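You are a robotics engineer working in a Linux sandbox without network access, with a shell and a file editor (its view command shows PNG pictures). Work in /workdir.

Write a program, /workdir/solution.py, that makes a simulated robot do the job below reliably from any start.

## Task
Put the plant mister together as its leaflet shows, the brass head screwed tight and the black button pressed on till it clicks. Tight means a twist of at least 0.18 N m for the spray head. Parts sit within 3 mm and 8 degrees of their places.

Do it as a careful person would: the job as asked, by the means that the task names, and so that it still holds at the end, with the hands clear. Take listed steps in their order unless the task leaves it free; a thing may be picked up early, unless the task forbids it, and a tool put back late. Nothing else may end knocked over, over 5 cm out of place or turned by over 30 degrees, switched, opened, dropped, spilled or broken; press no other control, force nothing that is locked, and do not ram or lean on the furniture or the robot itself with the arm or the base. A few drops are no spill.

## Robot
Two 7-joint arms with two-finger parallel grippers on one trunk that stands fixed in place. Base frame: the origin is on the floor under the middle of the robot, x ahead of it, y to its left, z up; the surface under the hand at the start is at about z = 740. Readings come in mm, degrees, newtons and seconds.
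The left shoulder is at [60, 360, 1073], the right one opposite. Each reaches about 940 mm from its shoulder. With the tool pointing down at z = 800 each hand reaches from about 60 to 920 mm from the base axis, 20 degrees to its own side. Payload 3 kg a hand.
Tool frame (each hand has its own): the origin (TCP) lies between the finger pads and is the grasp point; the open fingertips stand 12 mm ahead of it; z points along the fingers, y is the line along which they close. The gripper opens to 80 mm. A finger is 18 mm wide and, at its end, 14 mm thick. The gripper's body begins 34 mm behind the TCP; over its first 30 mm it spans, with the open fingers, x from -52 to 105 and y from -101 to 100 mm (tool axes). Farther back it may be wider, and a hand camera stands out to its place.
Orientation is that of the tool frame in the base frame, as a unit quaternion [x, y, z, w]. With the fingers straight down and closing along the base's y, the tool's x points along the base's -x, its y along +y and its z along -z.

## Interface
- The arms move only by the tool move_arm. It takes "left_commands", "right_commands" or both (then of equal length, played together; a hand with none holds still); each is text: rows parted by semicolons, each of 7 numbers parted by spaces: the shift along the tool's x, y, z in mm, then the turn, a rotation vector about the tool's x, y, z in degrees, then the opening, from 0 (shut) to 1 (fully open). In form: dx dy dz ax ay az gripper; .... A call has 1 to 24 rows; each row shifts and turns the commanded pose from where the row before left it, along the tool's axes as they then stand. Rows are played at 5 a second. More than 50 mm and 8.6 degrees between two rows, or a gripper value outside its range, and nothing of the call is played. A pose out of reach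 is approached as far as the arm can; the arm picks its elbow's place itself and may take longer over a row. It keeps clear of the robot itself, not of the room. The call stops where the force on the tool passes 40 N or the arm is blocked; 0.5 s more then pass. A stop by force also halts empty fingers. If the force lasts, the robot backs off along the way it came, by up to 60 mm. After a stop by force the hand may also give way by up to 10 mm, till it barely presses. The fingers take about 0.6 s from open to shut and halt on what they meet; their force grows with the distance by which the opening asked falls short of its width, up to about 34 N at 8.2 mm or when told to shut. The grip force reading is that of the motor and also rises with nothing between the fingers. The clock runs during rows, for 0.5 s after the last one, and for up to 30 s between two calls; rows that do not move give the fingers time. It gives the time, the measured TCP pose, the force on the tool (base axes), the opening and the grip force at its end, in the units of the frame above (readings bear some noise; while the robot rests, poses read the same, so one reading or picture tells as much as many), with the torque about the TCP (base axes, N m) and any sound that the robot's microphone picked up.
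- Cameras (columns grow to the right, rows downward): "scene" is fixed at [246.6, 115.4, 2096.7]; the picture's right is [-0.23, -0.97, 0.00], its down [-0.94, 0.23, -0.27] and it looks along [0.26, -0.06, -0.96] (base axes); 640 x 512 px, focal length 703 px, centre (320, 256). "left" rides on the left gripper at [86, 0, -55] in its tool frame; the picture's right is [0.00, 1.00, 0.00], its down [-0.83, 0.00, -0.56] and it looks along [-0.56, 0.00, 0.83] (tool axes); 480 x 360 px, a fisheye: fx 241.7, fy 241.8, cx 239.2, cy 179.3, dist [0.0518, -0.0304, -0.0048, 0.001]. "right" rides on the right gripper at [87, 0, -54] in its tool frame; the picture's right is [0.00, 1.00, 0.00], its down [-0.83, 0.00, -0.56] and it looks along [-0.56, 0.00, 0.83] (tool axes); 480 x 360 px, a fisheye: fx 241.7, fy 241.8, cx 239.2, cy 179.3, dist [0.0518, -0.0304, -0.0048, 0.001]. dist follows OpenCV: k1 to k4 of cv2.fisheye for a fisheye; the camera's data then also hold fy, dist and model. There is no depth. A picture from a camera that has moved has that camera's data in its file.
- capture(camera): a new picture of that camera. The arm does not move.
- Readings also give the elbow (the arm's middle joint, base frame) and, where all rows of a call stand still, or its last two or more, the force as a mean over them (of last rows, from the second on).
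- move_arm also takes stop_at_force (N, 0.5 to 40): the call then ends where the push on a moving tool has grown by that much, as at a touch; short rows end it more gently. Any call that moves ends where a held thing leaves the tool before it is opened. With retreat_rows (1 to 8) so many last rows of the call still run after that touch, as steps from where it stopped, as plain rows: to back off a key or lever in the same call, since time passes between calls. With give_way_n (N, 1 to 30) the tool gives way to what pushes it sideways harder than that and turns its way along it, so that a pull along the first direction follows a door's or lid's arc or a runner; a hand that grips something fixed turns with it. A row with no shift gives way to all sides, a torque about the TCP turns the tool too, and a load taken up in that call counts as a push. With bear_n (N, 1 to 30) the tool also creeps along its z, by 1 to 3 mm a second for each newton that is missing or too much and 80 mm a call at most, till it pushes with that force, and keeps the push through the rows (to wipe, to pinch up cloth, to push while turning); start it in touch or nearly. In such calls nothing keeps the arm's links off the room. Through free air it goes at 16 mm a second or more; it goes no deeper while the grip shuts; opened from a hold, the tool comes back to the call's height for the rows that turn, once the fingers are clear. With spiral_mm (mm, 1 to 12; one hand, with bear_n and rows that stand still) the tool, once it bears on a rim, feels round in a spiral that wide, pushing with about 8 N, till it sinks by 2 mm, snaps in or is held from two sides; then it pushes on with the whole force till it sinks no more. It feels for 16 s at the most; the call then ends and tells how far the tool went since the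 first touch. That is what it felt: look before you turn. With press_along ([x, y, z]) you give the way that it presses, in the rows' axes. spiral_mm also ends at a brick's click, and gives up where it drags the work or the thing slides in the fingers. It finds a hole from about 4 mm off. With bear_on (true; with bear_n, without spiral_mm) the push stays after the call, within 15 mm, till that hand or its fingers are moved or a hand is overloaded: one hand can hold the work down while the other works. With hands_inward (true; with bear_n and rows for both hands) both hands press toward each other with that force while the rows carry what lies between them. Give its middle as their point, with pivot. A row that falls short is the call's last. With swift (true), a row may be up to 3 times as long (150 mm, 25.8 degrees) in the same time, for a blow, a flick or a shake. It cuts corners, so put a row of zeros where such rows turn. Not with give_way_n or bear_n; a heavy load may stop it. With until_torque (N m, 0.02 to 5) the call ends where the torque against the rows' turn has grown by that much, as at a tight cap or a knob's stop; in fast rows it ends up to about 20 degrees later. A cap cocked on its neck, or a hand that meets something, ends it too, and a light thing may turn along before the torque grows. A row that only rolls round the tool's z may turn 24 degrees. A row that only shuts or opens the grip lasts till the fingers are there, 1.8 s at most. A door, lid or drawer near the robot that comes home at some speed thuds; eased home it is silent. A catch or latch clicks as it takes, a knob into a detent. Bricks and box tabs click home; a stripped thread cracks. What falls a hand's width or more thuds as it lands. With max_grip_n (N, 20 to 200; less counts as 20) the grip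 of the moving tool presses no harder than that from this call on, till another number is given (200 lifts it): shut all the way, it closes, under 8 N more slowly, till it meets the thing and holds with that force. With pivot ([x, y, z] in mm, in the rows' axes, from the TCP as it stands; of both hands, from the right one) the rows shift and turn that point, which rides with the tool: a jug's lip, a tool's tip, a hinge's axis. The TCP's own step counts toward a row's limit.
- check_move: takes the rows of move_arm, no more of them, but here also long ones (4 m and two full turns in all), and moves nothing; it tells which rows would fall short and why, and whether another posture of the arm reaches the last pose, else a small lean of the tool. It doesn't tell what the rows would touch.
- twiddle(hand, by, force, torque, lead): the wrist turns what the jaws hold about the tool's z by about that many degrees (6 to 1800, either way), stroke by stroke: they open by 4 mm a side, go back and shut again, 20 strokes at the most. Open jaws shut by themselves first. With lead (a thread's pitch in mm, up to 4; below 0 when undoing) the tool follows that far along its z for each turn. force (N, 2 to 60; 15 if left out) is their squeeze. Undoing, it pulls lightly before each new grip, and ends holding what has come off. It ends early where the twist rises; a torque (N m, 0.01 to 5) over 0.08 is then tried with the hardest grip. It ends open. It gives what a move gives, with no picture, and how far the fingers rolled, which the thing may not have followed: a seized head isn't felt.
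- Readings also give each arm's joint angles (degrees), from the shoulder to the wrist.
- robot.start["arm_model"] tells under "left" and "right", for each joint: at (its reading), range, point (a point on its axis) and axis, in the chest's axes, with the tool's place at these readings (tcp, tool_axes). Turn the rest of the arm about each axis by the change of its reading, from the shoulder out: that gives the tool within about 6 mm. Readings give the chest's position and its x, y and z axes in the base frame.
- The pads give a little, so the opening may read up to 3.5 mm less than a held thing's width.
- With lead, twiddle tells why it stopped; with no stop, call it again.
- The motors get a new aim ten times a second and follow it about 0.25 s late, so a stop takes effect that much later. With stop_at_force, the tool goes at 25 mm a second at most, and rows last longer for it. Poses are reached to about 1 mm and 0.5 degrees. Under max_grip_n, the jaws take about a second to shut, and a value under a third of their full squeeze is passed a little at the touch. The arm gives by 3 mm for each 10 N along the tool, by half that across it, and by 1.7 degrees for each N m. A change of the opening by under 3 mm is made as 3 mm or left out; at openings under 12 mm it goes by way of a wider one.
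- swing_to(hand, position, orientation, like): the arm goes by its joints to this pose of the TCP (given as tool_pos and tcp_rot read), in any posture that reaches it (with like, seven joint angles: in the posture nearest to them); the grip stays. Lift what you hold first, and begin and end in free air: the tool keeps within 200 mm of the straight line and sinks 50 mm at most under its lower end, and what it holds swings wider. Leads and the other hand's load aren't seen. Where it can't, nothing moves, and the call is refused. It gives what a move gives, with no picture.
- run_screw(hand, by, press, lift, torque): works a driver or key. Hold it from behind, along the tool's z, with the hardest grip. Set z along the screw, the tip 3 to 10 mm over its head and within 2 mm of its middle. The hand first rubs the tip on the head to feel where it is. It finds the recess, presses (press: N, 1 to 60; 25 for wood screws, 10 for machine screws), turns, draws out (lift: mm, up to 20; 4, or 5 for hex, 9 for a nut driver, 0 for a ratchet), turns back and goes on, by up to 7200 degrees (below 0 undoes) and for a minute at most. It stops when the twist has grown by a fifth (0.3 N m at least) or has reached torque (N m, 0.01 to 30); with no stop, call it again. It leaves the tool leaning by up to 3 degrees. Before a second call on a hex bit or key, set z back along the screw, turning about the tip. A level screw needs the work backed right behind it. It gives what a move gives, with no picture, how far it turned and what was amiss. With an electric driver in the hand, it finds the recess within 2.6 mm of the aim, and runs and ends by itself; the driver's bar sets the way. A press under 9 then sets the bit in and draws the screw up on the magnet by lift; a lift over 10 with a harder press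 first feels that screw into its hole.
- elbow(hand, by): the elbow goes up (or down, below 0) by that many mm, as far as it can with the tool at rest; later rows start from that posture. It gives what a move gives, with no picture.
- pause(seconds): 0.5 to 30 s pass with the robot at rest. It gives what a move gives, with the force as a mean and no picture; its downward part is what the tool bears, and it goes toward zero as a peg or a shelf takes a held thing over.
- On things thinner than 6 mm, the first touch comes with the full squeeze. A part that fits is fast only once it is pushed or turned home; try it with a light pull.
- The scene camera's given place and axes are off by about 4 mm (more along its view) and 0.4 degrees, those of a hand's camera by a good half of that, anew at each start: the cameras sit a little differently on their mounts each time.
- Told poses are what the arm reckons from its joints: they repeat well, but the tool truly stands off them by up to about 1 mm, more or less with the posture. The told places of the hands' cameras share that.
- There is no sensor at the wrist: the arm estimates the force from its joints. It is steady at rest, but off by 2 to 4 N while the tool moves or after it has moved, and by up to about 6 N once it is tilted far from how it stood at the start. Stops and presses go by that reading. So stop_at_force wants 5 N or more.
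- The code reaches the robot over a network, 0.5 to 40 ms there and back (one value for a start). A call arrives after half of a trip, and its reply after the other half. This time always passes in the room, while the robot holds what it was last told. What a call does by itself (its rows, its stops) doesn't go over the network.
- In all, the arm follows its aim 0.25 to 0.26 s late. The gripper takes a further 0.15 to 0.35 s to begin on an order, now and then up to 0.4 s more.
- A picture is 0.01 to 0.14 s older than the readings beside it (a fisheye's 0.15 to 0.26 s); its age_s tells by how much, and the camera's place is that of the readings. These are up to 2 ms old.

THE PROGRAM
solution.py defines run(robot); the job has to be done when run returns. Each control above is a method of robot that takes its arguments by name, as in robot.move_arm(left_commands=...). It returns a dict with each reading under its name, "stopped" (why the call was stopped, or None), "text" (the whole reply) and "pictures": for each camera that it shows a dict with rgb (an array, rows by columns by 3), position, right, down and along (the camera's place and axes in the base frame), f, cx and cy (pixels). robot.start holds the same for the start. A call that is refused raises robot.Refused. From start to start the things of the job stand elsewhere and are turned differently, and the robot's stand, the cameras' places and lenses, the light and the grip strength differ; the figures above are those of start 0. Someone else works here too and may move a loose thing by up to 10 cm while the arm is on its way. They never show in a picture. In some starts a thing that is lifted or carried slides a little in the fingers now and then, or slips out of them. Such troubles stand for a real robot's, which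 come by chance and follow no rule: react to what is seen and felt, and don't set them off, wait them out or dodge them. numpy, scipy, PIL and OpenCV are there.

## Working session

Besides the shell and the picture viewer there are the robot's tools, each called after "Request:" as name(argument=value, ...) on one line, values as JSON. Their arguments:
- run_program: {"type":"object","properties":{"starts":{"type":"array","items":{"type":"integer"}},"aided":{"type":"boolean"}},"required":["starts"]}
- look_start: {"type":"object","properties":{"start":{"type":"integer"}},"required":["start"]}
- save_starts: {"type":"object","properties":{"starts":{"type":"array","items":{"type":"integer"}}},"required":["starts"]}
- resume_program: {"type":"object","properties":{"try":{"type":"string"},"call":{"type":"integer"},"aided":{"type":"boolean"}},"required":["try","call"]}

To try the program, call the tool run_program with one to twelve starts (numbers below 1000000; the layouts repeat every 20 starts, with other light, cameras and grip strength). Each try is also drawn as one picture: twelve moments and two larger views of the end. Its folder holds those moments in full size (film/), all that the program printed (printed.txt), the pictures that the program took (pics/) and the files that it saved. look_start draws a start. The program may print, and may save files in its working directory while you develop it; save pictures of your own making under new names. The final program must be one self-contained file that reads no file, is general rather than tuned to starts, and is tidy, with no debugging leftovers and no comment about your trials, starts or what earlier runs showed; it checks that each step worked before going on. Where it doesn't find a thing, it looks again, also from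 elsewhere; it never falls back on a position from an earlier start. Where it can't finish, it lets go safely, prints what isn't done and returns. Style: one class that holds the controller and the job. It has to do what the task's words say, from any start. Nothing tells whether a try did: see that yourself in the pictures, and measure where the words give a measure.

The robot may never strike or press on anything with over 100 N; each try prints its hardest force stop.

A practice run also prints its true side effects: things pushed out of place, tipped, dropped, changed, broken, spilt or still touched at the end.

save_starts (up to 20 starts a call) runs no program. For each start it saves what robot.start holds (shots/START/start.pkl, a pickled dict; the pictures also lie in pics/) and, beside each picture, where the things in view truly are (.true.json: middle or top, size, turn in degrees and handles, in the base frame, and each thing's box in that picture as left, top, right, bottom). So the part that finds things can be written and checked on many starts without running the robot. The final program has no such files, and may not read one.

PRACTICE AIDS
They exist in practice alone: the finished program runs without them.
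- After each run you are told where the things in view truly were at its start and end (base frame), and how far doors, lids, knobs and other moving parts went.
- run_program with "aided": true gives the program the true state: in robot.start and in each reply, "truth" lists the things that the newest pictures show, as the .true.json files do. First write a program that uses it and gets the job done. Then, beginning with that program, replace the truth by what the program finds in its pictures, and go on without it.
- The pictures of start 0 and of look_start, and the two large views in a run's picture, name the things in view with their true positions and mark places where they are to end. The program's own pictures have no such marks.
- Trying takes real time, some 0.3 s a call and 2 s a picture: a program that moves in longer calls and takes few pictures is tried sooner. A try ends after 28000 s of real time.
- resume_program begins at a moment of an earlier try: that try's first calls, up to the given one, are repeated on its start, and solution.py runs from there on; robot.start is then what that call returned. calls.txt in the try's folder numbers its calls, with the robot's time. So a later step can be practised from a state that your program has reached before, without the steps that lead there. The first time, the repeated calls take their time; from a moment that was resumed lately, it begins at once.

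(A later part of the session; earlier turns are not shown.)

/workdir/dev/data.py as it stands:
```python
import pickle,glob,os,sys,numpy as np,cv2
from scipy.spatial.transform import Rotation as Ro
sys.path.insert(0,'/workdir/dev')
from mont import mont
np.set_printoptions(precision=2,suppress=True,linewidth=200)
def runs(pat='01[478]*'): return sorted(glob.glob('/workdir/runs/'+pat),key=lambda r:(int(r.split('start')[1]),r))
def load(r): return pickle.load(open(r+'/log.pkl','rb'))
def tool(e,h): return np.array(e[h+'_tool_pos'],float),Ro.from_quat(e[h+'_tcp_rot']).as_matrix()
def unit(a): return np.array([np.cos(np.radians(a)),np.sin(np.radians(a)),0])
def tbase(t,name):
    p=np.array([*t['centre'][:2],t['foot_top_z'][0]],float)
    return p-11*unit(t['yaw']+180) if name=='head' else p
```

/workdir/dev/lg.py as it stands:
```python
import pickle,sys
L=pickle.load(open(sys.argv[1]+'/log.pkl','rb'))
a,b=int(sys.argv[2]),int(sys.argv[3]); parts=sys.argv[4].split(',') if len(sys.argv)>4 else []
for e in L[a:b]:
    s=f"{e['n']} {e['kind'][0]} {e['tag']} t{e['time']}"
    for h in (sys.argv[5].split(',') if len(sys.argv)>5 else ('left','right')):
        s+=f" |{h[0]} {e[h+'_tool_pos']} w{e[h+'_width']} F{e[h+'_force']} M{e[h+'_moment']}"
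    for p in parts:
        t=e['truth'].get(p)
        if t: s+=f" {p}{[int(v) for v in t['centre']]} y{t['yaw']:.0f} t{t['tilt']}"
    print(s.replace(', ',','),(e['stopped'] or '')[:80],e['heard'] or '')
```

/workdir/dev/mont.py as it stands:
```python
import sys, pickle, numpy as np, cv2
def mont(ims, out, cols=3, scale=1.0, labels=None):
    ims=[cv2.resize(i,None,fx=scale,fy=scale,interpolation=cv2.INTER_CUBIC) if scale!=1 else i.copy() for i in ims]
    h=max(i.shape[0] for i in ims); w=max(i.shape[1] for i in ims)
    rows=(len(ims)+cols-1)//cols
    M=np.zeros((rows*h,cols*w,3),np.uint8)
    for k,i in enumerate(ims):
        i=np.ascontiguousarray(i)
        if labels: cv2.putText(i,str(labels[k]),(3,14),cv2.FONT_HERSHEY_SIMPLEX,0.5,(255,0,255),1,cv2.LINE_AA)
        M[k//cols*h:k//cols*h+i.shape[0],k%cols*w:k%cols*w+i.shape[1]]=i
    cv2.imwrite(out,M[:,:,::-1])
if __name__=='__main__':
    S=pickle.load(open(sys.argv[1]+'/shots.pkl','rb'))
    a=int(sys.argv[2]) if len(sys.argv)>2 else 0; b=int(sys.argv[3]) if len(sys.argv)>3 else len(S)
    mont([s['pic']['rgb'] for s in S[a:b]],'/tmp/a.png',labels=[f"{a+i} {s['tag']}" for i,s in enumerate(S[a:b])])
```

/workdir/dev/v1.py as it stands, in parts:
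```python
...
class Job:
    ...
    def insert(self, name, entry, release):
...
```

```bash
def fit(views, model, base, spread, floor=0):
    """Shifts a model, a function from a base to pieces, onto the pictures. Gives the base and a score up to 1."""
    for gaps, rounds, sharp in (((2, 5), 2, False), ((0.8, 1.6), 4, True)):
        edges = [edge for edge in (outline(view, model(base), floor) for view in views) if len(edge.points)]
        if not edges:
            return base, 0.0
        shift = climb(lambda shifts: contrast(edges, shifts, gaps, sharp), [0, 0, 0], spread, rounds)
        base, spread = base + shift, np.minimum(spread, 3)
    return base, contrast(edges, shift[None], (2, 3))[0]


def fit_part(views, name, base, spread, floor=0):
    return fit(views, lambda at: slices(name, at), base, spread, floor)


def vote(views, points, layer):
    """The mean of layer(view, pixels) at these points, over the views that show them."""
    found = seen = 0
    for view in views:
        pixels = project(view, points)
        visible = sample(view.open, pixels)
        found, seen = found + visible * layer(view, pixels), seen + visible
    return found / np.maximum(seen, min(2, len(views)))


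def search(views, name, height, floor, region):
    """The likeliest places of an upright part in a region of the table, as (base, score)."""
    part = PARTS[name]
    heights, radii = np.array(part.profile).T
    evidence = 0
    for level in np.linspace(max(floor - height, 0), heights[-1], 5)[1:]:
        axis = GRID + (height + level) * UP

        def stands_out(view, pixels):
            across = np.cross(axis - view.eye, UP)
            across *= (np.interp(level, heights, radii) + 7) / (np.linalg.norm(across, axis=-1, keepdims=True) + 1e-6)
            beside = [sample(view.tints[part.tint], project(view, axis + side * across)) for side in (1, -1)]
            return sample(view.tints[part.tint], pixels) - np.maximum(*beside)
        evidence += vote(views, axis, stands_out) / 4
    evidence = ndimage.gaussian_filter(evidence, 0.6) * region
    peaks = (evidence == ndimage.maximum_filter(evidence, 9)) & (evidence > 0.1)
    bases = GRID[peaks][np.argsort(-evidence[peaks])[:5]] + height * UP
    return [fit_part(views, name, base, (10, 10, 0), floor) for base in bases]


def find_nozzle(views, base, brass, expected=None):
    """The direction in which brass sticks out of the head; `brass` are the pieces that may hide it."""
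    angles = np.arange(0, 360, 2.0)
    points = base + NOZZLE_HEIGHT * UP + np.arange(24, NOZZLE_REACH - 1, 1.5)[:, None, None] * unit(angles)
    score = 0 if expected is None else -abs(wrap(angles - expected)) / 90
    for view in views:
        clear = view.open * ndimage.binary_erosion(paint(view, brass)[0] == NOTHING, iterations=2)
        score = score + sample(clear * (2 * view.tints[BRASS] - 0.8), project(view, points)).sum(0)
    return angles[ndimage.gaussian_filter1d(score, 2, mode='wrap').argmax()]


def chart(views):
    """Where the table is bare, and how high the leaflet and other people's things stand on it."""
    wood = vote(views, GRID, lambda view, pixels: sample(view.wood, pixels))
    paper = vote(views, GRID, lambda view, pixels: sample(view.tints[GREY] * (1 - view.tints[BLACK]), pixels))
    paper = ndimage.binary_opening((paper > 0.6) & (GRID[..., 0] > 600), np.ones((3, 12)))
    leaflet = np.minimum(np.cumsum(np.maximum.accumulate(paper), 0) * CELL * 3.0, 270)
    copper = vote(views, GRID, lambda view, pixels: sample(cv2.dilate(view.tints[BRASS], np.ones((9, 9))), pixels))
    return SimpleNamespace(wood=wood, leaflet=leaflet, copper=copper > 0.6)


class Mister:
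    """The controller and the job. A step that goes wrong raises RuntimeError and is tried again after a fresh look."""

    def __init__(self, robot):
        self.robot = robot
        self.readings = dict(robot.start)
        self.opening = dict.fromkeys(SHOULDER, 1.0)
        self.yaw = dict.fromkeys(SHOULDER, 0.0)
        self.cameras = {hand: calibrate(robot.start['pictures'][hand], self.tcp(hand), self.axes(hand),
                                        self.width(hand)) for hand in SHOULDER}
        self.at = {}  # the base of the bottle, and of each part that is not on it yet
        self.stack = {'bottle': 0.0}  # the parts put together so far, with their heights
        self.nozzle = 0.0
        self.turned = 0.0
        self.rack = self.table = self.clutter = None
        self.held = self.hold = None

    # Moving

    def call(self, control, **arguments):
        try:
            reply = control(**arguments)
        except self.robot.Refused as refusal:
            raise RuntimeError(f'a move was refused: {refusal}') from refusal
        self.readings.update(reply)
        return reply

    def tcp(self, hand):
        return np.array(self.readings[hand + '_tool_pos'], float)

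    def axes(self, hand):
        return Rotation.from_quat(self.readings[hand + '_tcp_rot']).as_matrix()

    def width(self, hand):
        return self.readings[hand + '_width']

    def angles(self, hand):
        """The yaw, unwound to follow the wrist, and the lean."""
        axes = self.axes(hand)
        yaw = self.yaw[hand] + wrap(bearing(axes[:, 1]) - 90 - self.yaw[hand])
        return np.array([yaw, np.degrees(np.arctan2(axes[2, 0], -axes[2, 2]))])

    def play(self, hand, rows, **options):
        text = '; '.join(' '.join(f'{value:.3f}' for value in [*row, self.opening[hand]]) for row in rows)
        reply = self.call(self.robot.move_arm, **{hand + '_commands': text}, **options)
        self.yaw[hand] = self.angles(hand)[0]
        return reply

    def glide(self, hand, to, yaw=None, lean=None, step=40, **options):
        """Goes straight toward a pose and gives the last reply, also where it was stopped."""
        start, axes, first = self.tcp(hand), self.axes(hand), self.angles(hand)
        last = np.array([first[0] if yaw is None else yaw, first[1] if lean is None else lean])
        count = int(max(np.linalg.norm(to - start) / step, np.linalg.norm(last - first) / 8)) + 1
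        rows = []
        for angles in np.linspace(first, last, count + 1)[1:]:
            turn = Rotation.from_matrix(axes.T @ tool_axes(*angles))
            rows.append([*(axes.T @ (to - start) / count), *turn.as_rotvec(degrees=True)])
            axes = tool_axes(*angles)
        for index in range(0, count, 20):
            reply = self.play(hand, rows[index:index + 20], **options)
            if reply['stopped']:
                break
        return reply

    def move(self, hand, to, yaw=None, lean=None, within=2.0, **options):
        """Goes straight to a pose, and makes up for what it fell short."""
        for _ in range(2):
            stopped = self.glide(hand, to, yaw, lean, **options)['stopped']
            if stopped:
                raise RuntimeError(f'the {hand} hand was stopped: {stopped}')
            miss = np.linalg.norm(self.tcp(hand) - to)
            if miss < within:
                return
        if miss > 4:
            raise RuntimeError(f'the {hand} hand fell {miss:.0f} mm short')

    def roll(self, hand, by, **options):
        """Turns the hand clockwise about its own axis, in calls that keep the yaw unambiguous."""
        calls, rows = int(abs(by) / 170) + 1, int(abs(by) / 15) + 1
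        for _ in range(calls):
            reply = self.play(hand, [[0, 0, 0, 0, 0, by / calls / (rows // calls + 1)]] * (rows // calls + 1), **options)
            if reply['stopped']:
                raise RuntimeError(f'the {hand} hand was stopped: {reply["stopped"]}')

    def jaws(self, hand, width):
        self.opening[hand] = min(width / 80, 1.0)
        return self.play(hand, [[0] * 6])[hand + '_width']

    def travel(self, hand, to, yaw, lean=0.0):
        """Goes up, across over everything on the table, and down."""
        if self.tcp(hand)[2] < TRAVEL - 5:
            self.move(hand, raised(self.tcp(hand), TRAVEL - TABLE))
        self.move(hand, raised(to, max(to[2], TRAVEL) - TABLE), yaw, lean)
        if to[2] < TRAVEL:
            self.move(hand, to, yaw, lean)

    def park(self, hand):
        if np.linalg.norm(self.tcp(hand) - PARK[hand]) > 10:
            self.travel(hand, PARK[hand], 0.0)

    def make_room(self, hand):
        self.park('left' if hand == 'right' else 'right')

    def swing(self, hand, to, yaw, lean, posture):
        orientation = Rotation.from_matrix(tool_axes(yaw, lean)).as_quat()
        self.call(self.robot.swing_to, hand=hand, position=to.tolist(), orientation=orientation.tolist(), like=posture)
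        self.yaw[hand] = yaw

    # Looking

    def look(self, hand):
        self.call(self.robot.pause, seconds=0.5)
        picture = self.call(self.robot.capture, camera=hand)['pictures'][hand]
        held = []
        if self.held and self.held.hand == hand:
            held = slices(self.held.name, self.tcp(hand) + self.axes(hand) @ self.held.offset)
        return make_view(picture, self.cameras[hand], self.tcp(hand), self.axes(hand), self.width(hand), held)

    def assembly(self, base):
        """The pieces of the bottle and of all that is on it."""
        return [piece for name, height in self.stack.items()
                for piece in slices(name, base + height * UP, bore='head' not in self.stack)]

    def floor(self, name):
        """The height below which the rack hides a part."""
        return RACK_SIZE[2] + 4 if name in RACKED and self.at[name][2] > TABLE + 3 else 0

    def track(self, views, name, spread=15):
        """Corrects the place of a part, the bottle with its load included. False where it is not there any more."""
        if name == 'bottle':
            base, score = fit(views, self.assembly, self.at[name], (spread, spread, 0))
        else:
            base, score = fit_part(views, name, self.at[name], (spread, spread, 0), self.floor(name))
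        if score < 0.3:
            return False
        self.at[name] = base
        if name == 'head':
            self.nozzle = find_nozzle(views, base, slices(name, base), self.nozzle)
        elif name == 'bottle' and 'head' in self.stack:
            brass = [piece for piece in self.assembly(base) if piece[1] == BRASS]
            self.nozzle = find_nozzle(views, raised(base, self.stack['head']), brass, self.nozzle)
        return True

    def survey(self):
        """Finds all parts from above, from other places if need be."""
        views = []
        for near, far, side in ((560, 610, 170), (480, 660, 260), (640, 520, 90)):
            for hand, sign in (('left', 1), ('right', -1)):
                self.make_room(hand)
                for x, y, yaw in ((far, side, -10), (near, 20, 10)):
                    self.travel(hand, np.array([x, sign * y, 1040.0]), sign * yaw, 10)
                    views.append(self.look(hand))
            missing = self.identify(views)
            if not missing:
                return
        raise RuntimeError(f'the {missing[0]} is nowhere to be seen upright')

    def identify(self, views):
        """Notes the table and the parts that the views show, and names those that they don't."""
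        self.table = chart(views)
        region = (ndimage.uniform_filter(self.table.wood, 31) > 0.35) & (self.table.leaflet < 20)
        wanted = ['bottle'] + [name for name in PARTS if name not in self.stack]
        if self.held:
            wanted.remove(self.held.name)
        if self.rack is None:
            self.find_rack(views, region)
        missing = []
        for name in wanted:
            if name not in RACKED:
                places = search(views, name, 0, 0, region)
            elif self.rack:
                slot = self.rack.centre + (RACKED.index(name) - 1) * RACK_PITCH * unit(self.rack.yaw)
                places = [fit_part(views, name, raised(slot, PARTS[name].rest), (8, 8, 0), RACK_SIZE[2] + 4)]
            else:
                places = []
            base, score = max(places, key=lambda place: place[1], default=(None, 0))
            if score > {'barrel': 0.2, 'button': 0.7}.get(name, 0.4):
                self.at[name] = base
            else:
                missing.append(name)
        if not missing:
            if 'head' in wanted:
                self.nozzle = find_nozzle(views, self.at['head'], slices('head', self.at['head']))
            if self.clutter is None:
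                own = [apart(GRID, base) < 120 for base in self.at.values()]
                self.clutter = self.table.copper & ~np.any(own, 0)
        return missing

    def find_rack(self, views, region):
        """The rack is where a barrel, a spring and a plunger stand in a row."""
        floor = RACK_SIZE[2] + 4
        barrels, plungers = (search(views, name, PARTS[name].rest, floor, region) for name in ('barrel', 'plunger'))
        best = 1.1
        for barrel, barrel_score in barrels:
            for plunger, plunger_score in plungers:
                if abs(apart(barrel, plunger) - 2 * RACK_PITCH) < 12:
                    middle = raised((barrel + plunger) / 2, PARTS['spring'].rest)
                    spring, spring_score = fit_part(views, 'spring', middle, (6, 6, 0), floor)
                    if barrel_score + plunger_score + spring_score > best:
                        best = barrel_score + plunger_score + spring_score
                        self.rack = SimpleNamespace(centre=spring, yaw=bearing(plunger - barrel))

    def height_on_bottle(self, view, name, about):
        """How high a part sits on the bottle, or None where it isn't there."""
        base, score = fit_part([view], name, raised(self.at['bottle'], about), (1.5, 1.5, 15), self.top(name) + 2)
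        return base[2] - TABLE if score > 0.3 else None

    def top(self, but=None):
        """The height of the assembly."""
        return max(height + PARTS[name].profile[-1][0] for name, height in self.stack.items() if name != but)

    # Planning

    def obstacles(self, *without):
        """Gives a function that tells the clearance of points from everything on the table but these parts."""
        tops = np.maximum(self.table.leaflet, 160.0 * self.clutter)
        along, across = ((GRID - self.rack.centre) @ unit(self.rack.yaw + turn) for turn in (0, 90))
        tops[(abs(along) < RACK_SIZE[0] / 2 + 2) & (abs(across) < RACK_SIZE[1] / 2 + 2)] = RACK_SIZE[2]
        for name in set(self.at) - set(without):
            for points, _ in self.assembly(self.at[name]) if name == 'bottle' else slices(name, self.at[name]):
                inside = apart(GRID, self.at[name]) < apart(points, self.at[name]).max() + 2
                tops[inside] = np.maximum(tops[inside], points[:, 2].max() - TABLE)
        rows, columns, levels = np.nonzero(tops[..., None] > np.arange(0, 270, CELL))
        tree = cKDTree(GRID[rows, columns] + (levels[:, None] + 1) * CELL * UP)
        return lambda points: min(tree.query(points, distance_upper_bound=30)[0].min(), 30)

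    def choose_hand(self, *places):
        return min(SHOULDER, key=lambda hand: max(apart(place, SHOULDER[hand]) for place in places))

    def choose_grip(self, hand, name):
        """The yaw with the most room for the hand; at the head, the nozzle has to pass between the fingers."""
        tcp = self.at[name] + PARTS[name].grip * UP
        heading, clearance = bearing(tcp - SHOULDER[hand]), self.obstacles(name)
        options = []
        for yaw in heading + np.arange(-100, 101, 5.0):
            skew = abs(wrap(self.nozzle - yaw, 180)) if name == 'head' else 0
            if skew <= 35:
                room = clearance(hand_points(tcp, yaw, 0, PARTS[name].width + 26))
                options.append((min(room, 22) - (abs(yaw - heading / 2) + skew) / 20, yaw, room))
        return max(options)[1:]

    def choose_hold(self, base, clearance):
        """The heading from which the left hand has the most room to hold a bottle from the side, and that room."""
        options = []
        for offset in range(-50, -19, 5):
            heading = bearing(base - SHOULDER['left']) + offset
            room = min(clearance(hand_points(raised(base, HOLD_HEIGHT) - back * unit(heading), heading, HOLD_LEAN, 80))
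                       for back in (7, 30, 55))
            options.append((min(room, 25) - abs(offset + 30) / 20, heading, room))
        return max(options)[1:]

    def workable(self, base, clearance, margin):
        """Whether both hands reach a bottle here, with room to turn the head and to hold the bottle."""
        if not all(470 < apart(base, shoulder) < REACH - margin for shoulder in SHOULDER.values()):
            return False
        ring = raised(base, CROWN_GRIP + 35) + 110 * unit(np.arange(0, 360, 10))
        return min(clearance(ring), self.choose_hold(base, clearance)[1]) > 12 + margin / 2

    def free_spots(self, name):
        """Places on the bare table, the best first: away from other things, and near the part."""
        bare = ndimage.minimum_filter(ndimage.uniform_filter(self.table.wood, 15), 15) > 0.5
        bare |= apart(GRID, self.at[name]) < 60
        spots = GRID[::5, ::5][bare[::5, ::5]]
        spots = spots[(abs(spots[:, 0] - 600) <= 80) & (abs(spots[:, 1]) < 200)]
        others = [base for other, base in self.at.items() if other != name]
        others += [self.rack.centre + d * unit(self.rack.yaw) for d in (-65, 0, 65)]
        gaps = np.min([apart(spots, other) for other in others], 0)
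        order = np.argsort(apart(spots, self.at[name]) / 5 - np.minimum(gaps, 140))
        return spots[order][gaps[order] > 85]

    # Handling

    def reach_for(self, hand, name):
        """Hovers over a part until two looks agree on its place. Gives the yaw to grip it with."""
        part = PARTS[name]
        self.make_room(hand)
        self.opening[hand] = (part.width + 26) / 80
        for _ in range(6):
            yaw, _ = self.choose_grip(hand, name)
            self.travel(hand, raised(self.at[name], TRAVEL - TABLE), yaw)
            for height in (TRAVEL - TABLE, self.at[name][2] - TABLE + part.grip + 45):
                expected = self.at[name]
                self.move(hand, raised(expected, height), yaw, 0)
                if not self.track([self.look(hand)], name):
                    self.survey()
                    self.make_room(hand)
                    break
                if apart(self.at[name], expected) > 8 or name == 'head' and abs(wrap(self.nozzle - yaw, 180)) > 42:
                    break
            else:
                return yaw
        raise RuntimeError(f'the {name} does not stay in one place')

    def pick(self, hand, name):
        part = PARTS[name]
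        yaw = self.reach_for(hand, name)
        base = self.at[name]
        self.move(hand, base + (part.grip + 20) * UP, yaw, 0, within=0.8)
        self.move(hand, base + part.grip * UP, yaw, 0, step=10, stop_at_force=15)
        width = self.jaws(hand, 0)
        if abs(width - part.width) > 4:
            raise RuntimeError(f'the fingers shut to {width:.0f} mm on the {name}')
        offset = self.axes(hand).T @ (base - self.tcp(hand)) * [1, 0, 1]
        self.held = SimpleNamespace(name=name, hand=hand, offset=offset, origin=base, yaw=yaw)

    def grip_for(self, base, yaw):
        """Where the TCP has to be for the held part to be at this base."""
        return base - tool_axes(yaw) @ self.held.offset

    def carry(self, base, yaw):
        """Takes the held part to a base in the air, no higher on the way than the things there need."""
        hand, name = self.held.hand, self.held.name
        start, goal, clearance = self.tcp(hand), self.grip_for(base, yaw), self.obstacles(name)
        part = np.vstack([points for points, _ in slices(name, self.axes(hand) @ self.held.offset)])[::7]
        way = np.linspace([*start[:2], self.yaw[hand]], [*goal[:2], yaw], 12)
        height = max(start[2], goal[2])
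        while height < TRAVEL + 20 and min(
                clearance(np.vstack([hand_points([x, y, height], turn, 0, self.width(hand)), part + [x, y, height]]))
                for x, y, turn in way) < 15:
            height += 15
        self.move(hand, raised(start, height - TABLE), step=25)
        self.move(hand, raised(goal, height - TABLE), yaw, 0, step=25)
        if height > goal[2]:
            self.move(hand, goal, yaw, 0, step=25)

    def let_go(self, rise):
        hand, name = self.held.hand, self.held.name
        self.jaws(hand, self.width(hand) + 20)
        self.held = None
        self.move(hand, self.tcp(hand) + rise * UP, lean=0, within=15)

    def set_down(self, base, yaw):
        name, hand = self.held.name, self.held.hand
        self.carry(base + (25 + self.floor(name)) * UP, yaw)
        self.glide(hand, self.grip_for(base, yaw) - UP, yaw, 0, step=5, stop_at_force=8)
        self.at[name] = base
        self.let_go(45)

    # The job

    def stand_bottle(self):
        """Moves the bottle where it can't be worked on as it stands."""
        clearance = self.obstacles('bottle', *RACKED, 'head')
        if self.workable(self.at['bottle'], clearance, 0):
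            return
        spot = next((spot for spot in self.free_spots('bottle') if self.workable(spot, clearance, 15)), None)
        if spot is None:
            raise RuntimeError('there is no room to work on the bottle')
        hand = self.choose_hand(self.at['bottle'])
        self.pick(hand, 'bottle')
        self.set_down(spot, self.yaw[hand] + bearing(spot - SHOULDER[hand]) - bearing(self.tcp(hand) - SHOULDER[hand]))
        if not self.track([self.look(hand)], 'bottle'):
            raise RuntimeError('the bottle does not stand where it was put')

    def aim(self):
        """Brings the held part over the bottle. Gives the point that it has to go to, and the hand's yaw."""
        hand, entry = self.held.hand, self.top()
        for _ in range(5):
            expected = self.at['bottle']
            yaw = bearing(expected - SHOULDER[hand]) / 2
            self.carry(raised(expected, entry + 25), yaw)
            view = self.look(hand)
            if not self.track([view], 'bottle'):
                self.survey()
                self.make_room(hand)
            elif apart(self.at['bottle'], expected) < 6:
                name = max(self.stack, key=lambda other: self.stack[other] + PARTS[other].profile[-1][0])
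                floor = 0 if name == 'bottle' else self.top(name) + 1
                return fit_part([view], name, raised(self.at['bottle'], self.stack[name]), (4, 4, 0), floor)[0], yaw
        raise RuntimeError('the bottle does not stay in one place')

    def lower(self, target, yaw):
        """Lowers the held part onto the assembly; where it meets a rim, it tries again a little beside that."""
        hand, name = self.held.hand, self.held.name
        part, entry = PARTS[name], self.top()
        for x, y in ((0, 0), (1.8, 0), (-1.8, 0), (0, 1.5), (0, -1.5), (3.5, 0), (-3.5, 0), (5, 0), (-5, 0)):
            point = target + tool_axes(yaw) @ [x, y, 0]
            self.move(hand, self.grip_for(raised(point, entry + 10), yaw), yaw, 0, within=0.6)
            reply = self.glide(hand, self.grip_for(raised(point, part.release), yaw), yaw, 0, step=5, stop_at_force=10)
            if self.width(hand) < part.width - 5:
                raise RuntimeError(f'the {name} slipped out')
            height = self.tcp(hand)[2] - self.grip_for(raised(point, 0), yaw)[2]
            if name == 'button':
                if 'snap' in str(reply.get('heard')) or 'snap' in str(self.play(hand, [[0] * 6] * 8, bear_n=20).get('heard')):
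                    return
            elif height < part.release + 10:
                return
            self.move(hand, self.tcp(hand) + (entry + 10 - height) * UP, within=15)
        raise RuntimeError(f'the {name} does not go on')

    def fit_on(self, name):
        """Takes a part to the bottle, and makes sure that it sits there."""
        if name == 'barrel':
            self.stand_bottle()
        hand = self.choose_hand(self.at[name], self.at['bottle'])
        self.pick(hand, name)
        self.lower(*self.aim())
        self.let_go(self.top() + 25 - PARTS[name].release + max(0, 45 - PARTS[name].grip))
        view = self.look(hand)
        self.stack[name] = PARTS[name].seat
        there = self.track([view], 'bottle', 8)
        height = self.height_on_bottle(view, name, PARTS[name].seat) if there and name != 'spring' else None
        if not there or name != 'spring' and (height is None or abs(height - PARTS[name].seat) > 8):
            del self.stack[name]
            raise RuntimeError(f'the {name} does not sit on the bottle')
        del self.at[name]

    def over_head(self, yaw):
        """Hovers with the right hand over the assembly until it is seen to be right below."""
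        self.opening['right'] = 0.75
        for _ in range(4):
            expected = self.at['bottle']
            if apart(self.tcp('right'), expected) > 30:
                self.travel('right', raised(expected, 190), yaw)
            elif abs(self.yaw['right'] - yaw) > 30:
                self.roll('right', self.yaw['right'] - yaw)
            self.move('right', raised(expected, 190), yaw, 0)
            if not self.track([self.look('right')], 'bottle'):
                raise RuntimeError('the bottle is not under the hand')
            if apart(self.at['bottle'], expected) < 12:
                return
        raise RuntimeError('the bottle does not stay in one place')

    def leave_head(self):
        self.jaws('right', 60)
        self.move('right', self.tcp('right') + 55 * UP, within=15)

    def run_down(self, goal):
        """Turns the head, pressed down, past the end of its thread until the nozzle points toward `goal`."""
        self.make_room('right')
        for _ in range(16):
            heading = bearing(self.at['bottle'] - SHOULDER['right'])
            expected = self.nozzle
            yaw = heading + 100 + wrap(expected - heading - 100, 180)
            self.over_head(yaw)
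            lag = wrap(self.nozzle - expected)
            self.turned -= lag
            left = max(THREAD_TURN - self.turned, 0)
            left += (self.nozzle - left - goal + 15) % 360 - 15
            if left < 15 and self.turned > THREAD_TURN - 15:
                return
            if abs(wrap(lag, 180)) > 20:
                continue
            self.move('right', raised(self.at['bottle'], CROWN_GRIP), yaw, 0, step=15)
            width = self.jaws('right', 0)
            if not 25 < width < 39:
                raise RuntimeError(f'the fingers shut to {width:.0f} mm on the head')
            self.roll('right', min(left, 180, yaw - heading + 105), bear_n=10)
            self.turned += yaw - self.yaw['right']
            self.nozzle -= yaw - self.yaw['right']
            self.stack['head'] = np.interp(self.turned, (0, THREAD_TURN), (PARTS['head'].seat, HEAD_DOWN))
            self.leave_head()
        raise RuntimeError('the head does not follow the hand')

    def hold_bottle(self, heading):
        """Grips the bottle from the side with the left hand, its wrist turned over."""
        self.make_room('left')
        self.park('left')
        self.opening['left'] = 1.0
        base, forward = self.at['bottle'], unit(heading)
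        outward = unit(bearing(base - SHOULDER['left']))
        stage = raised(SHOULDER['left'] + max(apart(base, SHOULDER['left']) - 30, 580) * outward, 350)
        self.swing('left', stage, heading, HOLD_LEAN, HOLD_POSTURE)
        self.hold = SimpleNamespace(stage=stage, back=raised(base, HOLD_HEIGHT) - 55 * forward)
        self.move('left', self.hold.back + 140 * UP, heading, HOLD_LEAN)
        self.move('left', self.hold.back + 30 * UP, heading, HOLD_LEAN, step=20)
        view = self.look('left')
        seen, score = fit([view], self.assembly, base, (8, 8, 3))
        if score < 0.3 or apart(seen, base) > 8:
            raise RuntimeError('the bottle is not in front of the hand')
        self.move('left', self.hold.back, heading, HOLD_LEAN, step=15)
        self.move('left', raised(base, HOLD_HEIGHT) - 7 * forward, heading, HOLD_LEAN, step=15)
        width = self.jaws('left', 0)
        if abs(width - 56) > 5:
            raise RuntimeError(f'the fingers shut to {width:.0f} mm on the bottle')
        return view

    def release_bottle(self):
        self.jaws('left', 80)
        if self.tcp('left')[2] < self.hold.back[2] + 130:
            self.move('left', raised(self.hold.back, self.tcp('left')[2] - TABLE), step=15)
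            self.move('left', self.hold.back + 140 * UP)
        self.move('left', self.hold.stage)
        self.swing('left', PARK['left'], 0.0, 0.0, PARK_POSTURE)
        self.hold = None

    def twist(self):
        """Turns the head on the held bottle, a finger against the nozzle. Tells whether the torque rose."""
        heading = bearing(self.at['bottle'] - SHOULDER['right'])
        self.over_head(heading + 60 + wrap(self.nozzle + 155 - heading - 60))
        yaw = self.yaw['right'] + wrap(self.nozzle + 155 - self.yaw['right'])
        self.move('right', raised(self.at['bottle'], CROWN_GRIP), yaw, 0, step=15)
        self.play('right', [[0] * 6] * 4, bear_n=6)
        self.jaws('right', 0)
        reply = self.play('right', [[0] * 6] * 4 + [[0, 0, 0, 0, 0, 1.8]] * 20, bear_n=16, until_torque=TIGHT)
        went = yaw - self.yaw['right']
        self.jaws('right', 60)
        self.roll('right', -10)
        self.leave_head()
        self.nozzle -= max(went - 13, 0)
        return 'torque' in str(reply['stopped'])

    def screw(self):
        heading, _ = self.choose_hold(self.at['bottle'], self.obstacles('bottle'))
        self.run_down(heading + 25)
        self.hold_bottle(heading)
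        tight = self.twist()
        self.park('right')
        self.release_bottle()
        if not tight:
            self.turned = THREAD_TURN - 180
            raise RuntimeError('the head is not tight yet')

    def clear_hands(self):
        """Lets go of everything, where it is safe, and takes the hands away."""
        if self.held and self.width(self.held.hand) > PARTS[self.held.name].width - 5:
            self.set_down(self.held.origin, self.held.yaw)
        self.held = None
        for hand in ('right', 'left'):
            if hand == 'left' and self.hold:
                self.release_bottle()
            self.jaws(hand, max(self.width(hand) + 10, 30) if self.tcp(hand)[2] < TRAVEL - 5 else 80)
            self.park(hand)

    def attempt(self, step, *arguments):
        for tries_left in range(4, -1, -1):
            try:
                return step(*arguments)
            except RuntimeError as trouble:
                if not tries_left:
                    raise
                print(f'Trying again: {trouble}.')
                self.clear_hands()
                self.survey()

    def run(self):
        steps = [(f'the {name} put in', self.fit_on, name) for name in RACKED]
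        steps += [('the head put on', self.fit_on, 'head'), ('the head screwed tight', self.screw),
                  ('the button clicked on', self.fit_on, 'button')]
        try:
            self.survey()
            while steps:
                self.attempt(*steps[0][1:])
                steps.pop(0)
            print('The mister is put together.')
        except RuntimeError as trouble:
            print(f'Stopped: {trouble}. Not done: {", ".join(step[0] for step in steps)}.')
        try:
            self.clear_hands()
        except RuntimeError as trouble:
            print(f'The hands are not clear: {trouble}.')


def run(robot):
    Mister(robot).run()
E
cat > tail.py <<'E'


import pickle, traceback
NAMES = dict(bottle='mister bottle', barrel='pump barrel', spring='pump spring', plunger='pump plunger', head='spray head', button='thumb button', holder='pump parts holder')
np.set_printoptions(precision=1, suppress=True, linewidth=200)

class Dev(Mister):
    def __init__(self, robot):
        self.log = []; self.truth = {}; self.lines = []
        super().__init__(robot)
        self.note(robot.start, 'start')
    def note(self, rep, kind):
        tr = {k: t for t in rep.get('truth') or [] for k, v in NAMES.items() if t['name'] == v}
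        self.truth.update(tr)
        tag = '/'.join(f.name for f in traceback.extract_stack() if f.filename.endswith('solution.py') and f.name not in ('run', 'note', 'call', 'attempt', 'play', '<module>'))
        self.log.append(dict(n=len(self.log), kind=kind, tag=tag, truth=tr, stopped=rep.get('stopped'), heard=rep.get('heard'), text=rep.get('text'), pictures=rep.get('pictures'),
                             held=self.held and dict(vars(self.held)), stack=dict(self.stack), at=dict(self.at), nozzle=self.nozzle, turned=self.turned,
                             **{k: v for k, v in self.readings.items() if k.startswith(('left_', 'right_', 'time'))}))
    def call(self, control, **a):
        rep = super().call(control, **a)
        self.note(rep, 'capture' if 'camera' in a else 'pause' if 'seconds' in a else 'swing' if 'like' in a else 'move')
        return rep
    def say(self, *a): self.lines.append(f'{len(self.log) - 1} ' + ' '.join(str(v) for v in a))
    def true(self, name):
        t = self.truth[name]; p = np.array([*t['centre'][:2], t['foot_top_z'][0]], float)
        return p - 11 * unit(t['yaw'] + 180) if name == 'head' else p
    def identify(self, views):
        m = super().identify(views)
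        if self.truth: self.say('survey', m, {k: round(float(apart(v, self.true(k)))) for k, v in self.at.items()}, 'nozzle', wrap(self.nozzle - self.truth['head']['yaw'] - 180))
        return m
    def pick(self, hand, name):
        super().pick(hand, name)
        if self.truth: self.say('pick', hand, name, 'w', self.width(hand), 'inhand err', self.held.offset - self.axes(hand).T @ (self.true(name) - self.tcp(hand)))
    def lower(self, target, yaw):
        n = len(self.log); name, hand = self.held.name, self.held.hand
        if self.truth: self.say('aim', name, 'err', (tool_axes(yaw).T @ (target - self.true('bottle')))[:2], 'inhand err', self.held.offset - self.axes(hand).T @ (self.true(name) - self.tcp(hand)))
        super().lower(target, yaw)
        self.say('lowered', name, 'calls', len(self.log) - n, 'stops', sum(bool(e['stopped']) for e in self.log[n:]))
    def height_on_bottle(self, view, name, about):
        h = super().height_on_bottle(view, name, about)
        if self.truth: self.say('height', name, h and round(h, 1), 'true', self.true(name)[2] - TABLE)
        return h
    def over_head(self, yaw):
        e = self.nozzle
        super().over_head(yaw)
        if self.truth: self.say('over', round(self.turned), 'lag', round(wrap(self.nozzle - e)), 'nozzle err', round(wrap(self.nozzle - self.truth['head']['yaw'] - 180)), 'xy', self.axes('right').T @ (self.at['bottle'] - self.true('bottle')), 'h', self.true('head')[2] - TABLE, 'rel', (self.truth['head']['yaw'] - self.truth['bottle']['yaw']) % 360)
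    def twist(self):
        n = len(self.log); r = super().twist()
        if self.truth:
            rel = [(e['truth']['head']['yaw'] - e['truth']['bottle']['yaw']) % 360 for e in self.log[n:] if 'head' in e['truth'] and 'bottle' in e['truth']]
            e = max(self.log[n:], key=lambda e: abs(e['right_moment'][2]))
            print('twist', r, 'head went', wrap(rel[0] - rel[-1]), 'M', e['right_moment'][2], 'grip', e['right_gripper_force'], 'h', self.true('head')[2] - TABLE)
        return r

def run(robot):
    job = Dev(robot)
    try:
        job.run()
    finally:
        pickle.dump(job.log, open('log.pkl', 'wb'))
        open('dev.txt', 'w').write('\n'.join(job.lines) + '\n')
E
cat > ../mkdev.sh <<'E'
#!/bin/sh
cat /workdir/dev/main.py /workdir/dev/tail.py > /workdir/solution.py
E
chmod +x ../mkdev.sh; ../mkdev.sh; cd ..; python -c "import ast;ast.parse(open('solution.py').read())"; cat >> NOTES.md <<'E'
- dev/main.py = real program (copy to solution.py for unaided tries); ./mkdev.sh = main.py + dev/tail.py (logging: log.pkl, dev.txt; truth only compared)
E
```

```text
(no output)
```

Request:
run_program(starts=[0,8], aided=true)

```text
start 0: the program ran to its end; ended at 156 s after 90 calls; force stops 0; side effects: none; picture: runs/021_start0/film.png
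truly, at the start (base frame, mm): mister bottle middle [594.0, -36.0, 797.0], turned 178.0 degrees; pump barrel middle [649.0, 225.0, 807.0], turned -63.0 degrees; pump spring middle [669.0, 180.0, 788.0], turned -63.0 degrees; pump plunger middle [692.0, 136.0, 793.0], turned -63.0 degrees; spray head middle [522.0, -145.0, 756.0], turned 89.0 degrees; thumb button middle [753.0, 20.0, 748.0], turned -58.0 degrees; corner post middle [487.0, -310.0, 819.0], turned 0.0 degrees; corner post middle [487.0, -360.0, 819.0], turned -90.0 degrees; corner post middle [487.0, -410.0, 819.0], turned -90.0 degrees; clear pane middle [637.0, -319.0, 803.0], turned 0.0 degrees; clear pane middle [637.0, -363.0, 803.0], turned 0.0 degrees; corner post middle [487.0, -460.0, 819.0], turned 180.0 degrees; post holder middle [487.0, -385.0, 753.0], turned -90.0 degrees; clear pane middle [637.0, -407.0, 803.0], turned 0.0 degrees; clear pane middle [637.0, -451.0, 803.0], turned 0.0 degrees; pane holder middle [637.0, -385.0, 753.0], turned -90.0 degrees
truly, at the end (base frame, mm): mister bottle middle [593.0, -36.0, 797.0], turned 178.0 degrees; pump barrel middle [593.0, -36.0, 811.0], turned -74.0 degrees; pump spring middle [669.0, 180.0, 788.0], turned -63.0 degrees; pump plunger middle [692.0, 136.0, 793.0], turned -63.0 degrees; spray head middle [522.0, -145.0, 756.0], turned 89.0 degrees; thumb button middle [753.0, 20.0, 748.0], turned -58.0 degrees; corner post middle [487.0, -460.0, 819.0], turned 180.0 degrees; corner post middle [487.0, -410.0, 819.0], turned -90.0 degrees; corner post middle [487.0, -360.0, 819.0], turned -90.0 degrees; corner post middle [487.0, -310.0, 819.0], turned 0.0 degrees; post holder middle [487.0, -385.0, 753.0], turned -90.0 degrees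; clear pane middle [637.0, -451.0, 803.0], turned 0.0 degrees; clear pane middle [637.0, -407.0, 803.0], turned 0.0 degrees; clear pane middle [637.0, -363.0, 803.0], turned 0.0 degrees; clear pane middle [637.0, -319.0, 803.0], turned 0.0 degrees; pane holder middle [637.0, -385.0, 753.0], turned -90.0 degrees
Trying again: the barrel does not sit on the bottle.
Stopped: the barrel is nowhere to be seen upright. Not done: the barrel put in, the spring put in, the plunger put in, the head put on, the head screwed tight, the button clicked on.

start 8: the program ran to its end; ended at 223 s after 158 calls; force stops 0; side effects: none; picture: runs/021_start8/film.png
truly, at the start (base frame, mm): mister bottle middle [668.0, 62.0, 797.0], turned -125.0 degrees; pump barrel middle [741.0, 259.0, 807.0], turned -105.0 degrees; pump spring middle [727.0, 212.0, 788.0], turned -105.0 degrees; pump plunger middle [714.0, 164.0, 793.0], turned -105.0 degrees; spray head middle [531.0, -107.0, 756.0], turned -113.0 degrees; thumb button middle [577.0, -3.0, 748.0], turned -99.0 degrees; corner post middle [587.0, -360.0, 819.0], turned 0.0 degrees; corner post middle [587.0, -410.0, 819.0], turned -90.0 degrees; clear pane middle [737.0, -369.0, 803.0], turned 0.0 degrees; pump parts holder middle [727.0, 212.0, 761.0], turned -105.0 degrees; clear pane middle [737.0, -413.0, 803.0], turned 0.0 degrees; corner post middle [587.0, -460.0, 819.0], turned -90.0 degrees; post holder middle [587.0, -435.0, 753.0], turned -90.0 degrees; clear pane middle [737.0, -457.0, 803.0], turned 0.0 degrees; corner post middle [587.0, -510.0, 819.0], turned -180.0 degrees; pane holder middle [737.0, -435.0, 753.0], turned -90.0 degrees
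truly, at the end (base frame, mm): mister bottle middle [668.0, 62.0, 797.0], turned -125.0 degrees; pump plunger middle [672.0, 61.0, 881.0], turned -132.0 degrees; spray head middle [663.0, 69.0, 874.0], turned -46.0 degrees; thumb button middle [577.0, -3.0, 748.0], turned -99.0 degrees; corner post middle [587.0, -460.0, 819.0], turned -90.0 degrees; corner post middle [587.0, -510.0, 819.0], turned -180.0 degrees; corner post middle [587.0, -410.0, 819.0], turned -90.0 degrees; corner post middle [587.0, -360.0, 819.0], turned 0.0 degrees; post holder middle [587.0, -435.0, 753.0], turned -90.0 degrees; clear pane middle [737.0, -501.0, 803.0], turned 0.0 degrees; clear pane middle [737.0, -457.0, 803.0], turned 0.0 degrees; clear pane middle [737.0, -413.0, 803.0], turned 0.0 degrees; clear pane middle [737.0, -369.0, 803.0], turned 0.0 degrees
Trying again: the head does not sit on the bottle.
Stopped: the head is nowhere to be seen upright. Not done: the head put on, the head screwed tight, the button clicked on.
```

```bash
cd /workdir; cat runs/021_start0/dev.txt runs/021_start8/dev.txt; cat > dev/pics.py <<'E'
import sys; sys.path.insert(0,'/workdir/dev')
from data import *
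ims=[];lab=[]
for a in sys.argv[1:]:
    r,_,rng=a.partition(':'); L=load('/workdir/runs/'+r); lo,hi=(int(v) for v in rng.split('-')) if rng else (0,9999)
    for e in L[lo:hi+1]:
        if e['kind']=='capture':
            for k,p in e['pictures'].items(): ims.append(p['rgb']); lab.append(f"{r[9:]}:{e['n']} {k[0]} {e['tag'][-40:]}")
mont(ims[:12],'/tmp/a.png',cols=min(4,len(ims)),labels=lab); print(len(ims))
E
python dev/pics.py 021_start0:15-55 021_start8:90-125; python dev/lg.py runs/021_start8 108 124 head,plunger left | cut -c1-260
```

```text
14 survey [] {'bottle': 1, 'barrel': 1, 'spring': 2, 'plunger': 1, 'head': 1, 'button': 1} nozzle 1.0
25 pick left barrel w 18.3 inhand err [-1.1  0.3 -0. ]
29 aim barrel err [ 1.1 -0.3] inhand err [-2.1  0.5 -0.3]
32 lowered barrel calls 3 stops 0
36 height barrel 18.3 true 10.0
55 survey ['barrel'] {'bottle': 1, 'barrel': 267, 'spring': 2, 'plunger': 1, 'head': 1, 'button': 1} nozzle 1.0
72 survey ['barrel'] {'bottle': 0, 'barrel': 267, 'spring': 2, 'plunger': 1, 'head': 1, 'button': 1} nozzle 1.0
87 survey ['barrel'] {'bottle': 1, 'barrel': 267, 'spring': 2, 'plunger': 2, 'head': 1, 'button': 1} nozzle 1.0
15 survey [] {'bottle': 1, 'barrel': 1, 'spring': 2, 'plunger': 1, 'head': 1, 'button': 1} nozzle 1.0
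28 pick left barrel w 18.6 inhand err [-1.7 -1.1 -1. ]
32 aim barrel err [0.  0.4] inhand err [-1.6 -1.6 -0.5]
36 lowered barrel calls 4 stops 0
40 height barrel 14.9 true 10.0
51 pick left spring w 10.8 inhand err [ 0.8  0.5 -0. ]
55 aim spring err [-0.   0.6] inhand err [ 1.1 -0.5  0.4]
57 lowered spring calls 2 stops 0
73 pick left plunger w 9.0 inhand err [0.6 0.3 0. ]
77 aim plunger err [-0.6  0.7] inhand err [ 0.4  0.3 -0.4]
80 lowered plunger calls 3 stops 0
84 height plunger 110.7 true 110.0
95 pick left head w 36.0 inhand err [ 0.4 -0.3  0. ]
100 aim head err [-3.9 -0. ] inhand err [ 0.4  0.3 -0.3]
102 lowered head calls 2 stops 0
106 height head None true 111.0
125 survey ['head'] {'bottle': 1, 'head': 228, 'button': 1} nozzle -6.0
140 survey ['head'] {'bottle': 1, 'head': 228, 'button': 1} nozzle -6.0
155 survey ['head'] {'bottle': 1, 'head': 228, 'button': 1} nozzle -6.0
15
108 m clear_hands/jaws t129.2 |l [671.8,61.1,981.0] w66.0 F[0.9,-1.1,0.4] M[0.17,-0.03,0.03] head[663,69,874] y-46 t11 plunger[672,61,881] y-132 t8  
109 m clear_hands/park/travel/move/glide t129.9 |l [671.8,61.2,1010.0] w66.0 F[-0.4,-1.1,0.3] M[-0.09,-0.01,0.15] head[663,69,874] y-46 t11 plunger[672,61,881] y-132 t8  
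110 m clear_hands/park/travel/move/glide t133.0 |l [380.2,479.5,1051.4] w66.0 F[-0.5,-0.4,1.5] M[0.0,-0.2,0.04] head[663,69,874] y-46 t11 plunger[672,61,881] y-132 t8  
111 m survey/travel/move/glide t135.6 |l [610.5,170.2,1037.7] w66.0 F[-2.6,1.1,0.3] M[-0.08,-0.36,0.05] head[663,69,874] y-46 t11 plunger[672,61,881] y-132 t8  
112 m survey/travel/move/glide t136.3 |l [609.3,170.0,1040.3] w66.0 F[-1.0,1.4,-1.7] M[-0.17,-0.34,0.08] head[663,69,874] y-46 t11 plunger[672,61,881] y-132 t8  
113 p survey/look t137.3 |l [609.2,170.1,1040.3] w66.0 F[-1.1,1.3,-1.6] M[-0.17,-0.35,0.08] head[663,69,874] y-46 t11 plunger[672,61,881] y-132 t8  
114 c survey/look t137.3 |l [609.2,170.1,1040.3] w66.0 F[-1.1,1.3,-1.6] M[-0.17,-0.35,0.08] head[663,69,874] y-46 t11 plunger[672,61,881] y-132 t8  
115 m survey/travel/move/glide t138.6 |l [560.7,19.3,1040.2] w66.0 F[-1.3,-0.6,0.4] M[0.09,-0.22,0.07] head[663,69,874] y-46 t11 plunger[672,61,881] y-132 t8  
116 p survey/look t139.7 |l [560.7,19.8,1040.4] w66.0 F[-1.7,-1.5,0.2] M[0.16,-0.24,0.03] head[663,69,874] y-46 t11 plunger[672,61,881] y-132 t8  
117 c survey/look t139.7 |l [560.7,19.8,1040.4] w66.0 F[-1.7,-1.5,0.2] M[0.16,-0.24,0.03] head[663,69,874] y-46 t11 plunger[672,61,881] y-132 t8  
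118 m survey/make_room/park/travel/move/glide t142.8 |l [381.1,480.8,1047.1] w66.0 F[-1.2,-0.9,-0.9] M[-0.06,-0.26,0.0] head[663,69,874] y-46 t11 plunger[672,61,881] y-132 t8  
119 m survey/make_room/park/travel/move/glide t143.5 |l [379.8,480.0,1050.7] w66.0 F[-0.5,-0.1,-0.9] M[0.01,-0.2,0.01] head[663,69,874] y-46 t11 plunger[672,61,881] y-132 t8  
120 m survey/travel/move/glide t146.0 |l [379.6,479.5,1050.7] w66.0 F[1.1,0.3,0.4] M[0.03,-0.09,0.0] head[663,69,874] y-46 t11 plunger[672,61,881] y-132 t8  
121 p survey/look t147.0 |l [379.9,479.6,1050.5] w66.0 F[1.9,-0.2,0.4] M[0.06,0.03,-0.08] head[663,69,874] y-46 t11 plunger[672,61,881] y-132 t8  
122 c survey/look t147.0 |l [379.9,479.6,1050.5] w66.0 F[1.9,-0.2,0.4] M[0.06,0.03,-0.08] head[663,69,874] y-46 t11 plunger[672,61,881] y-132 t8  
123 m survey/travel/move/glide t149.1 |l [380.0,479.8,1050.5] w66.0 F[0.3,-0.8,0.8] M[0.13,-0.07,-0.07] head[663,69,874] y-46 t11 plunger[672,61,881] y-132 t8  
```

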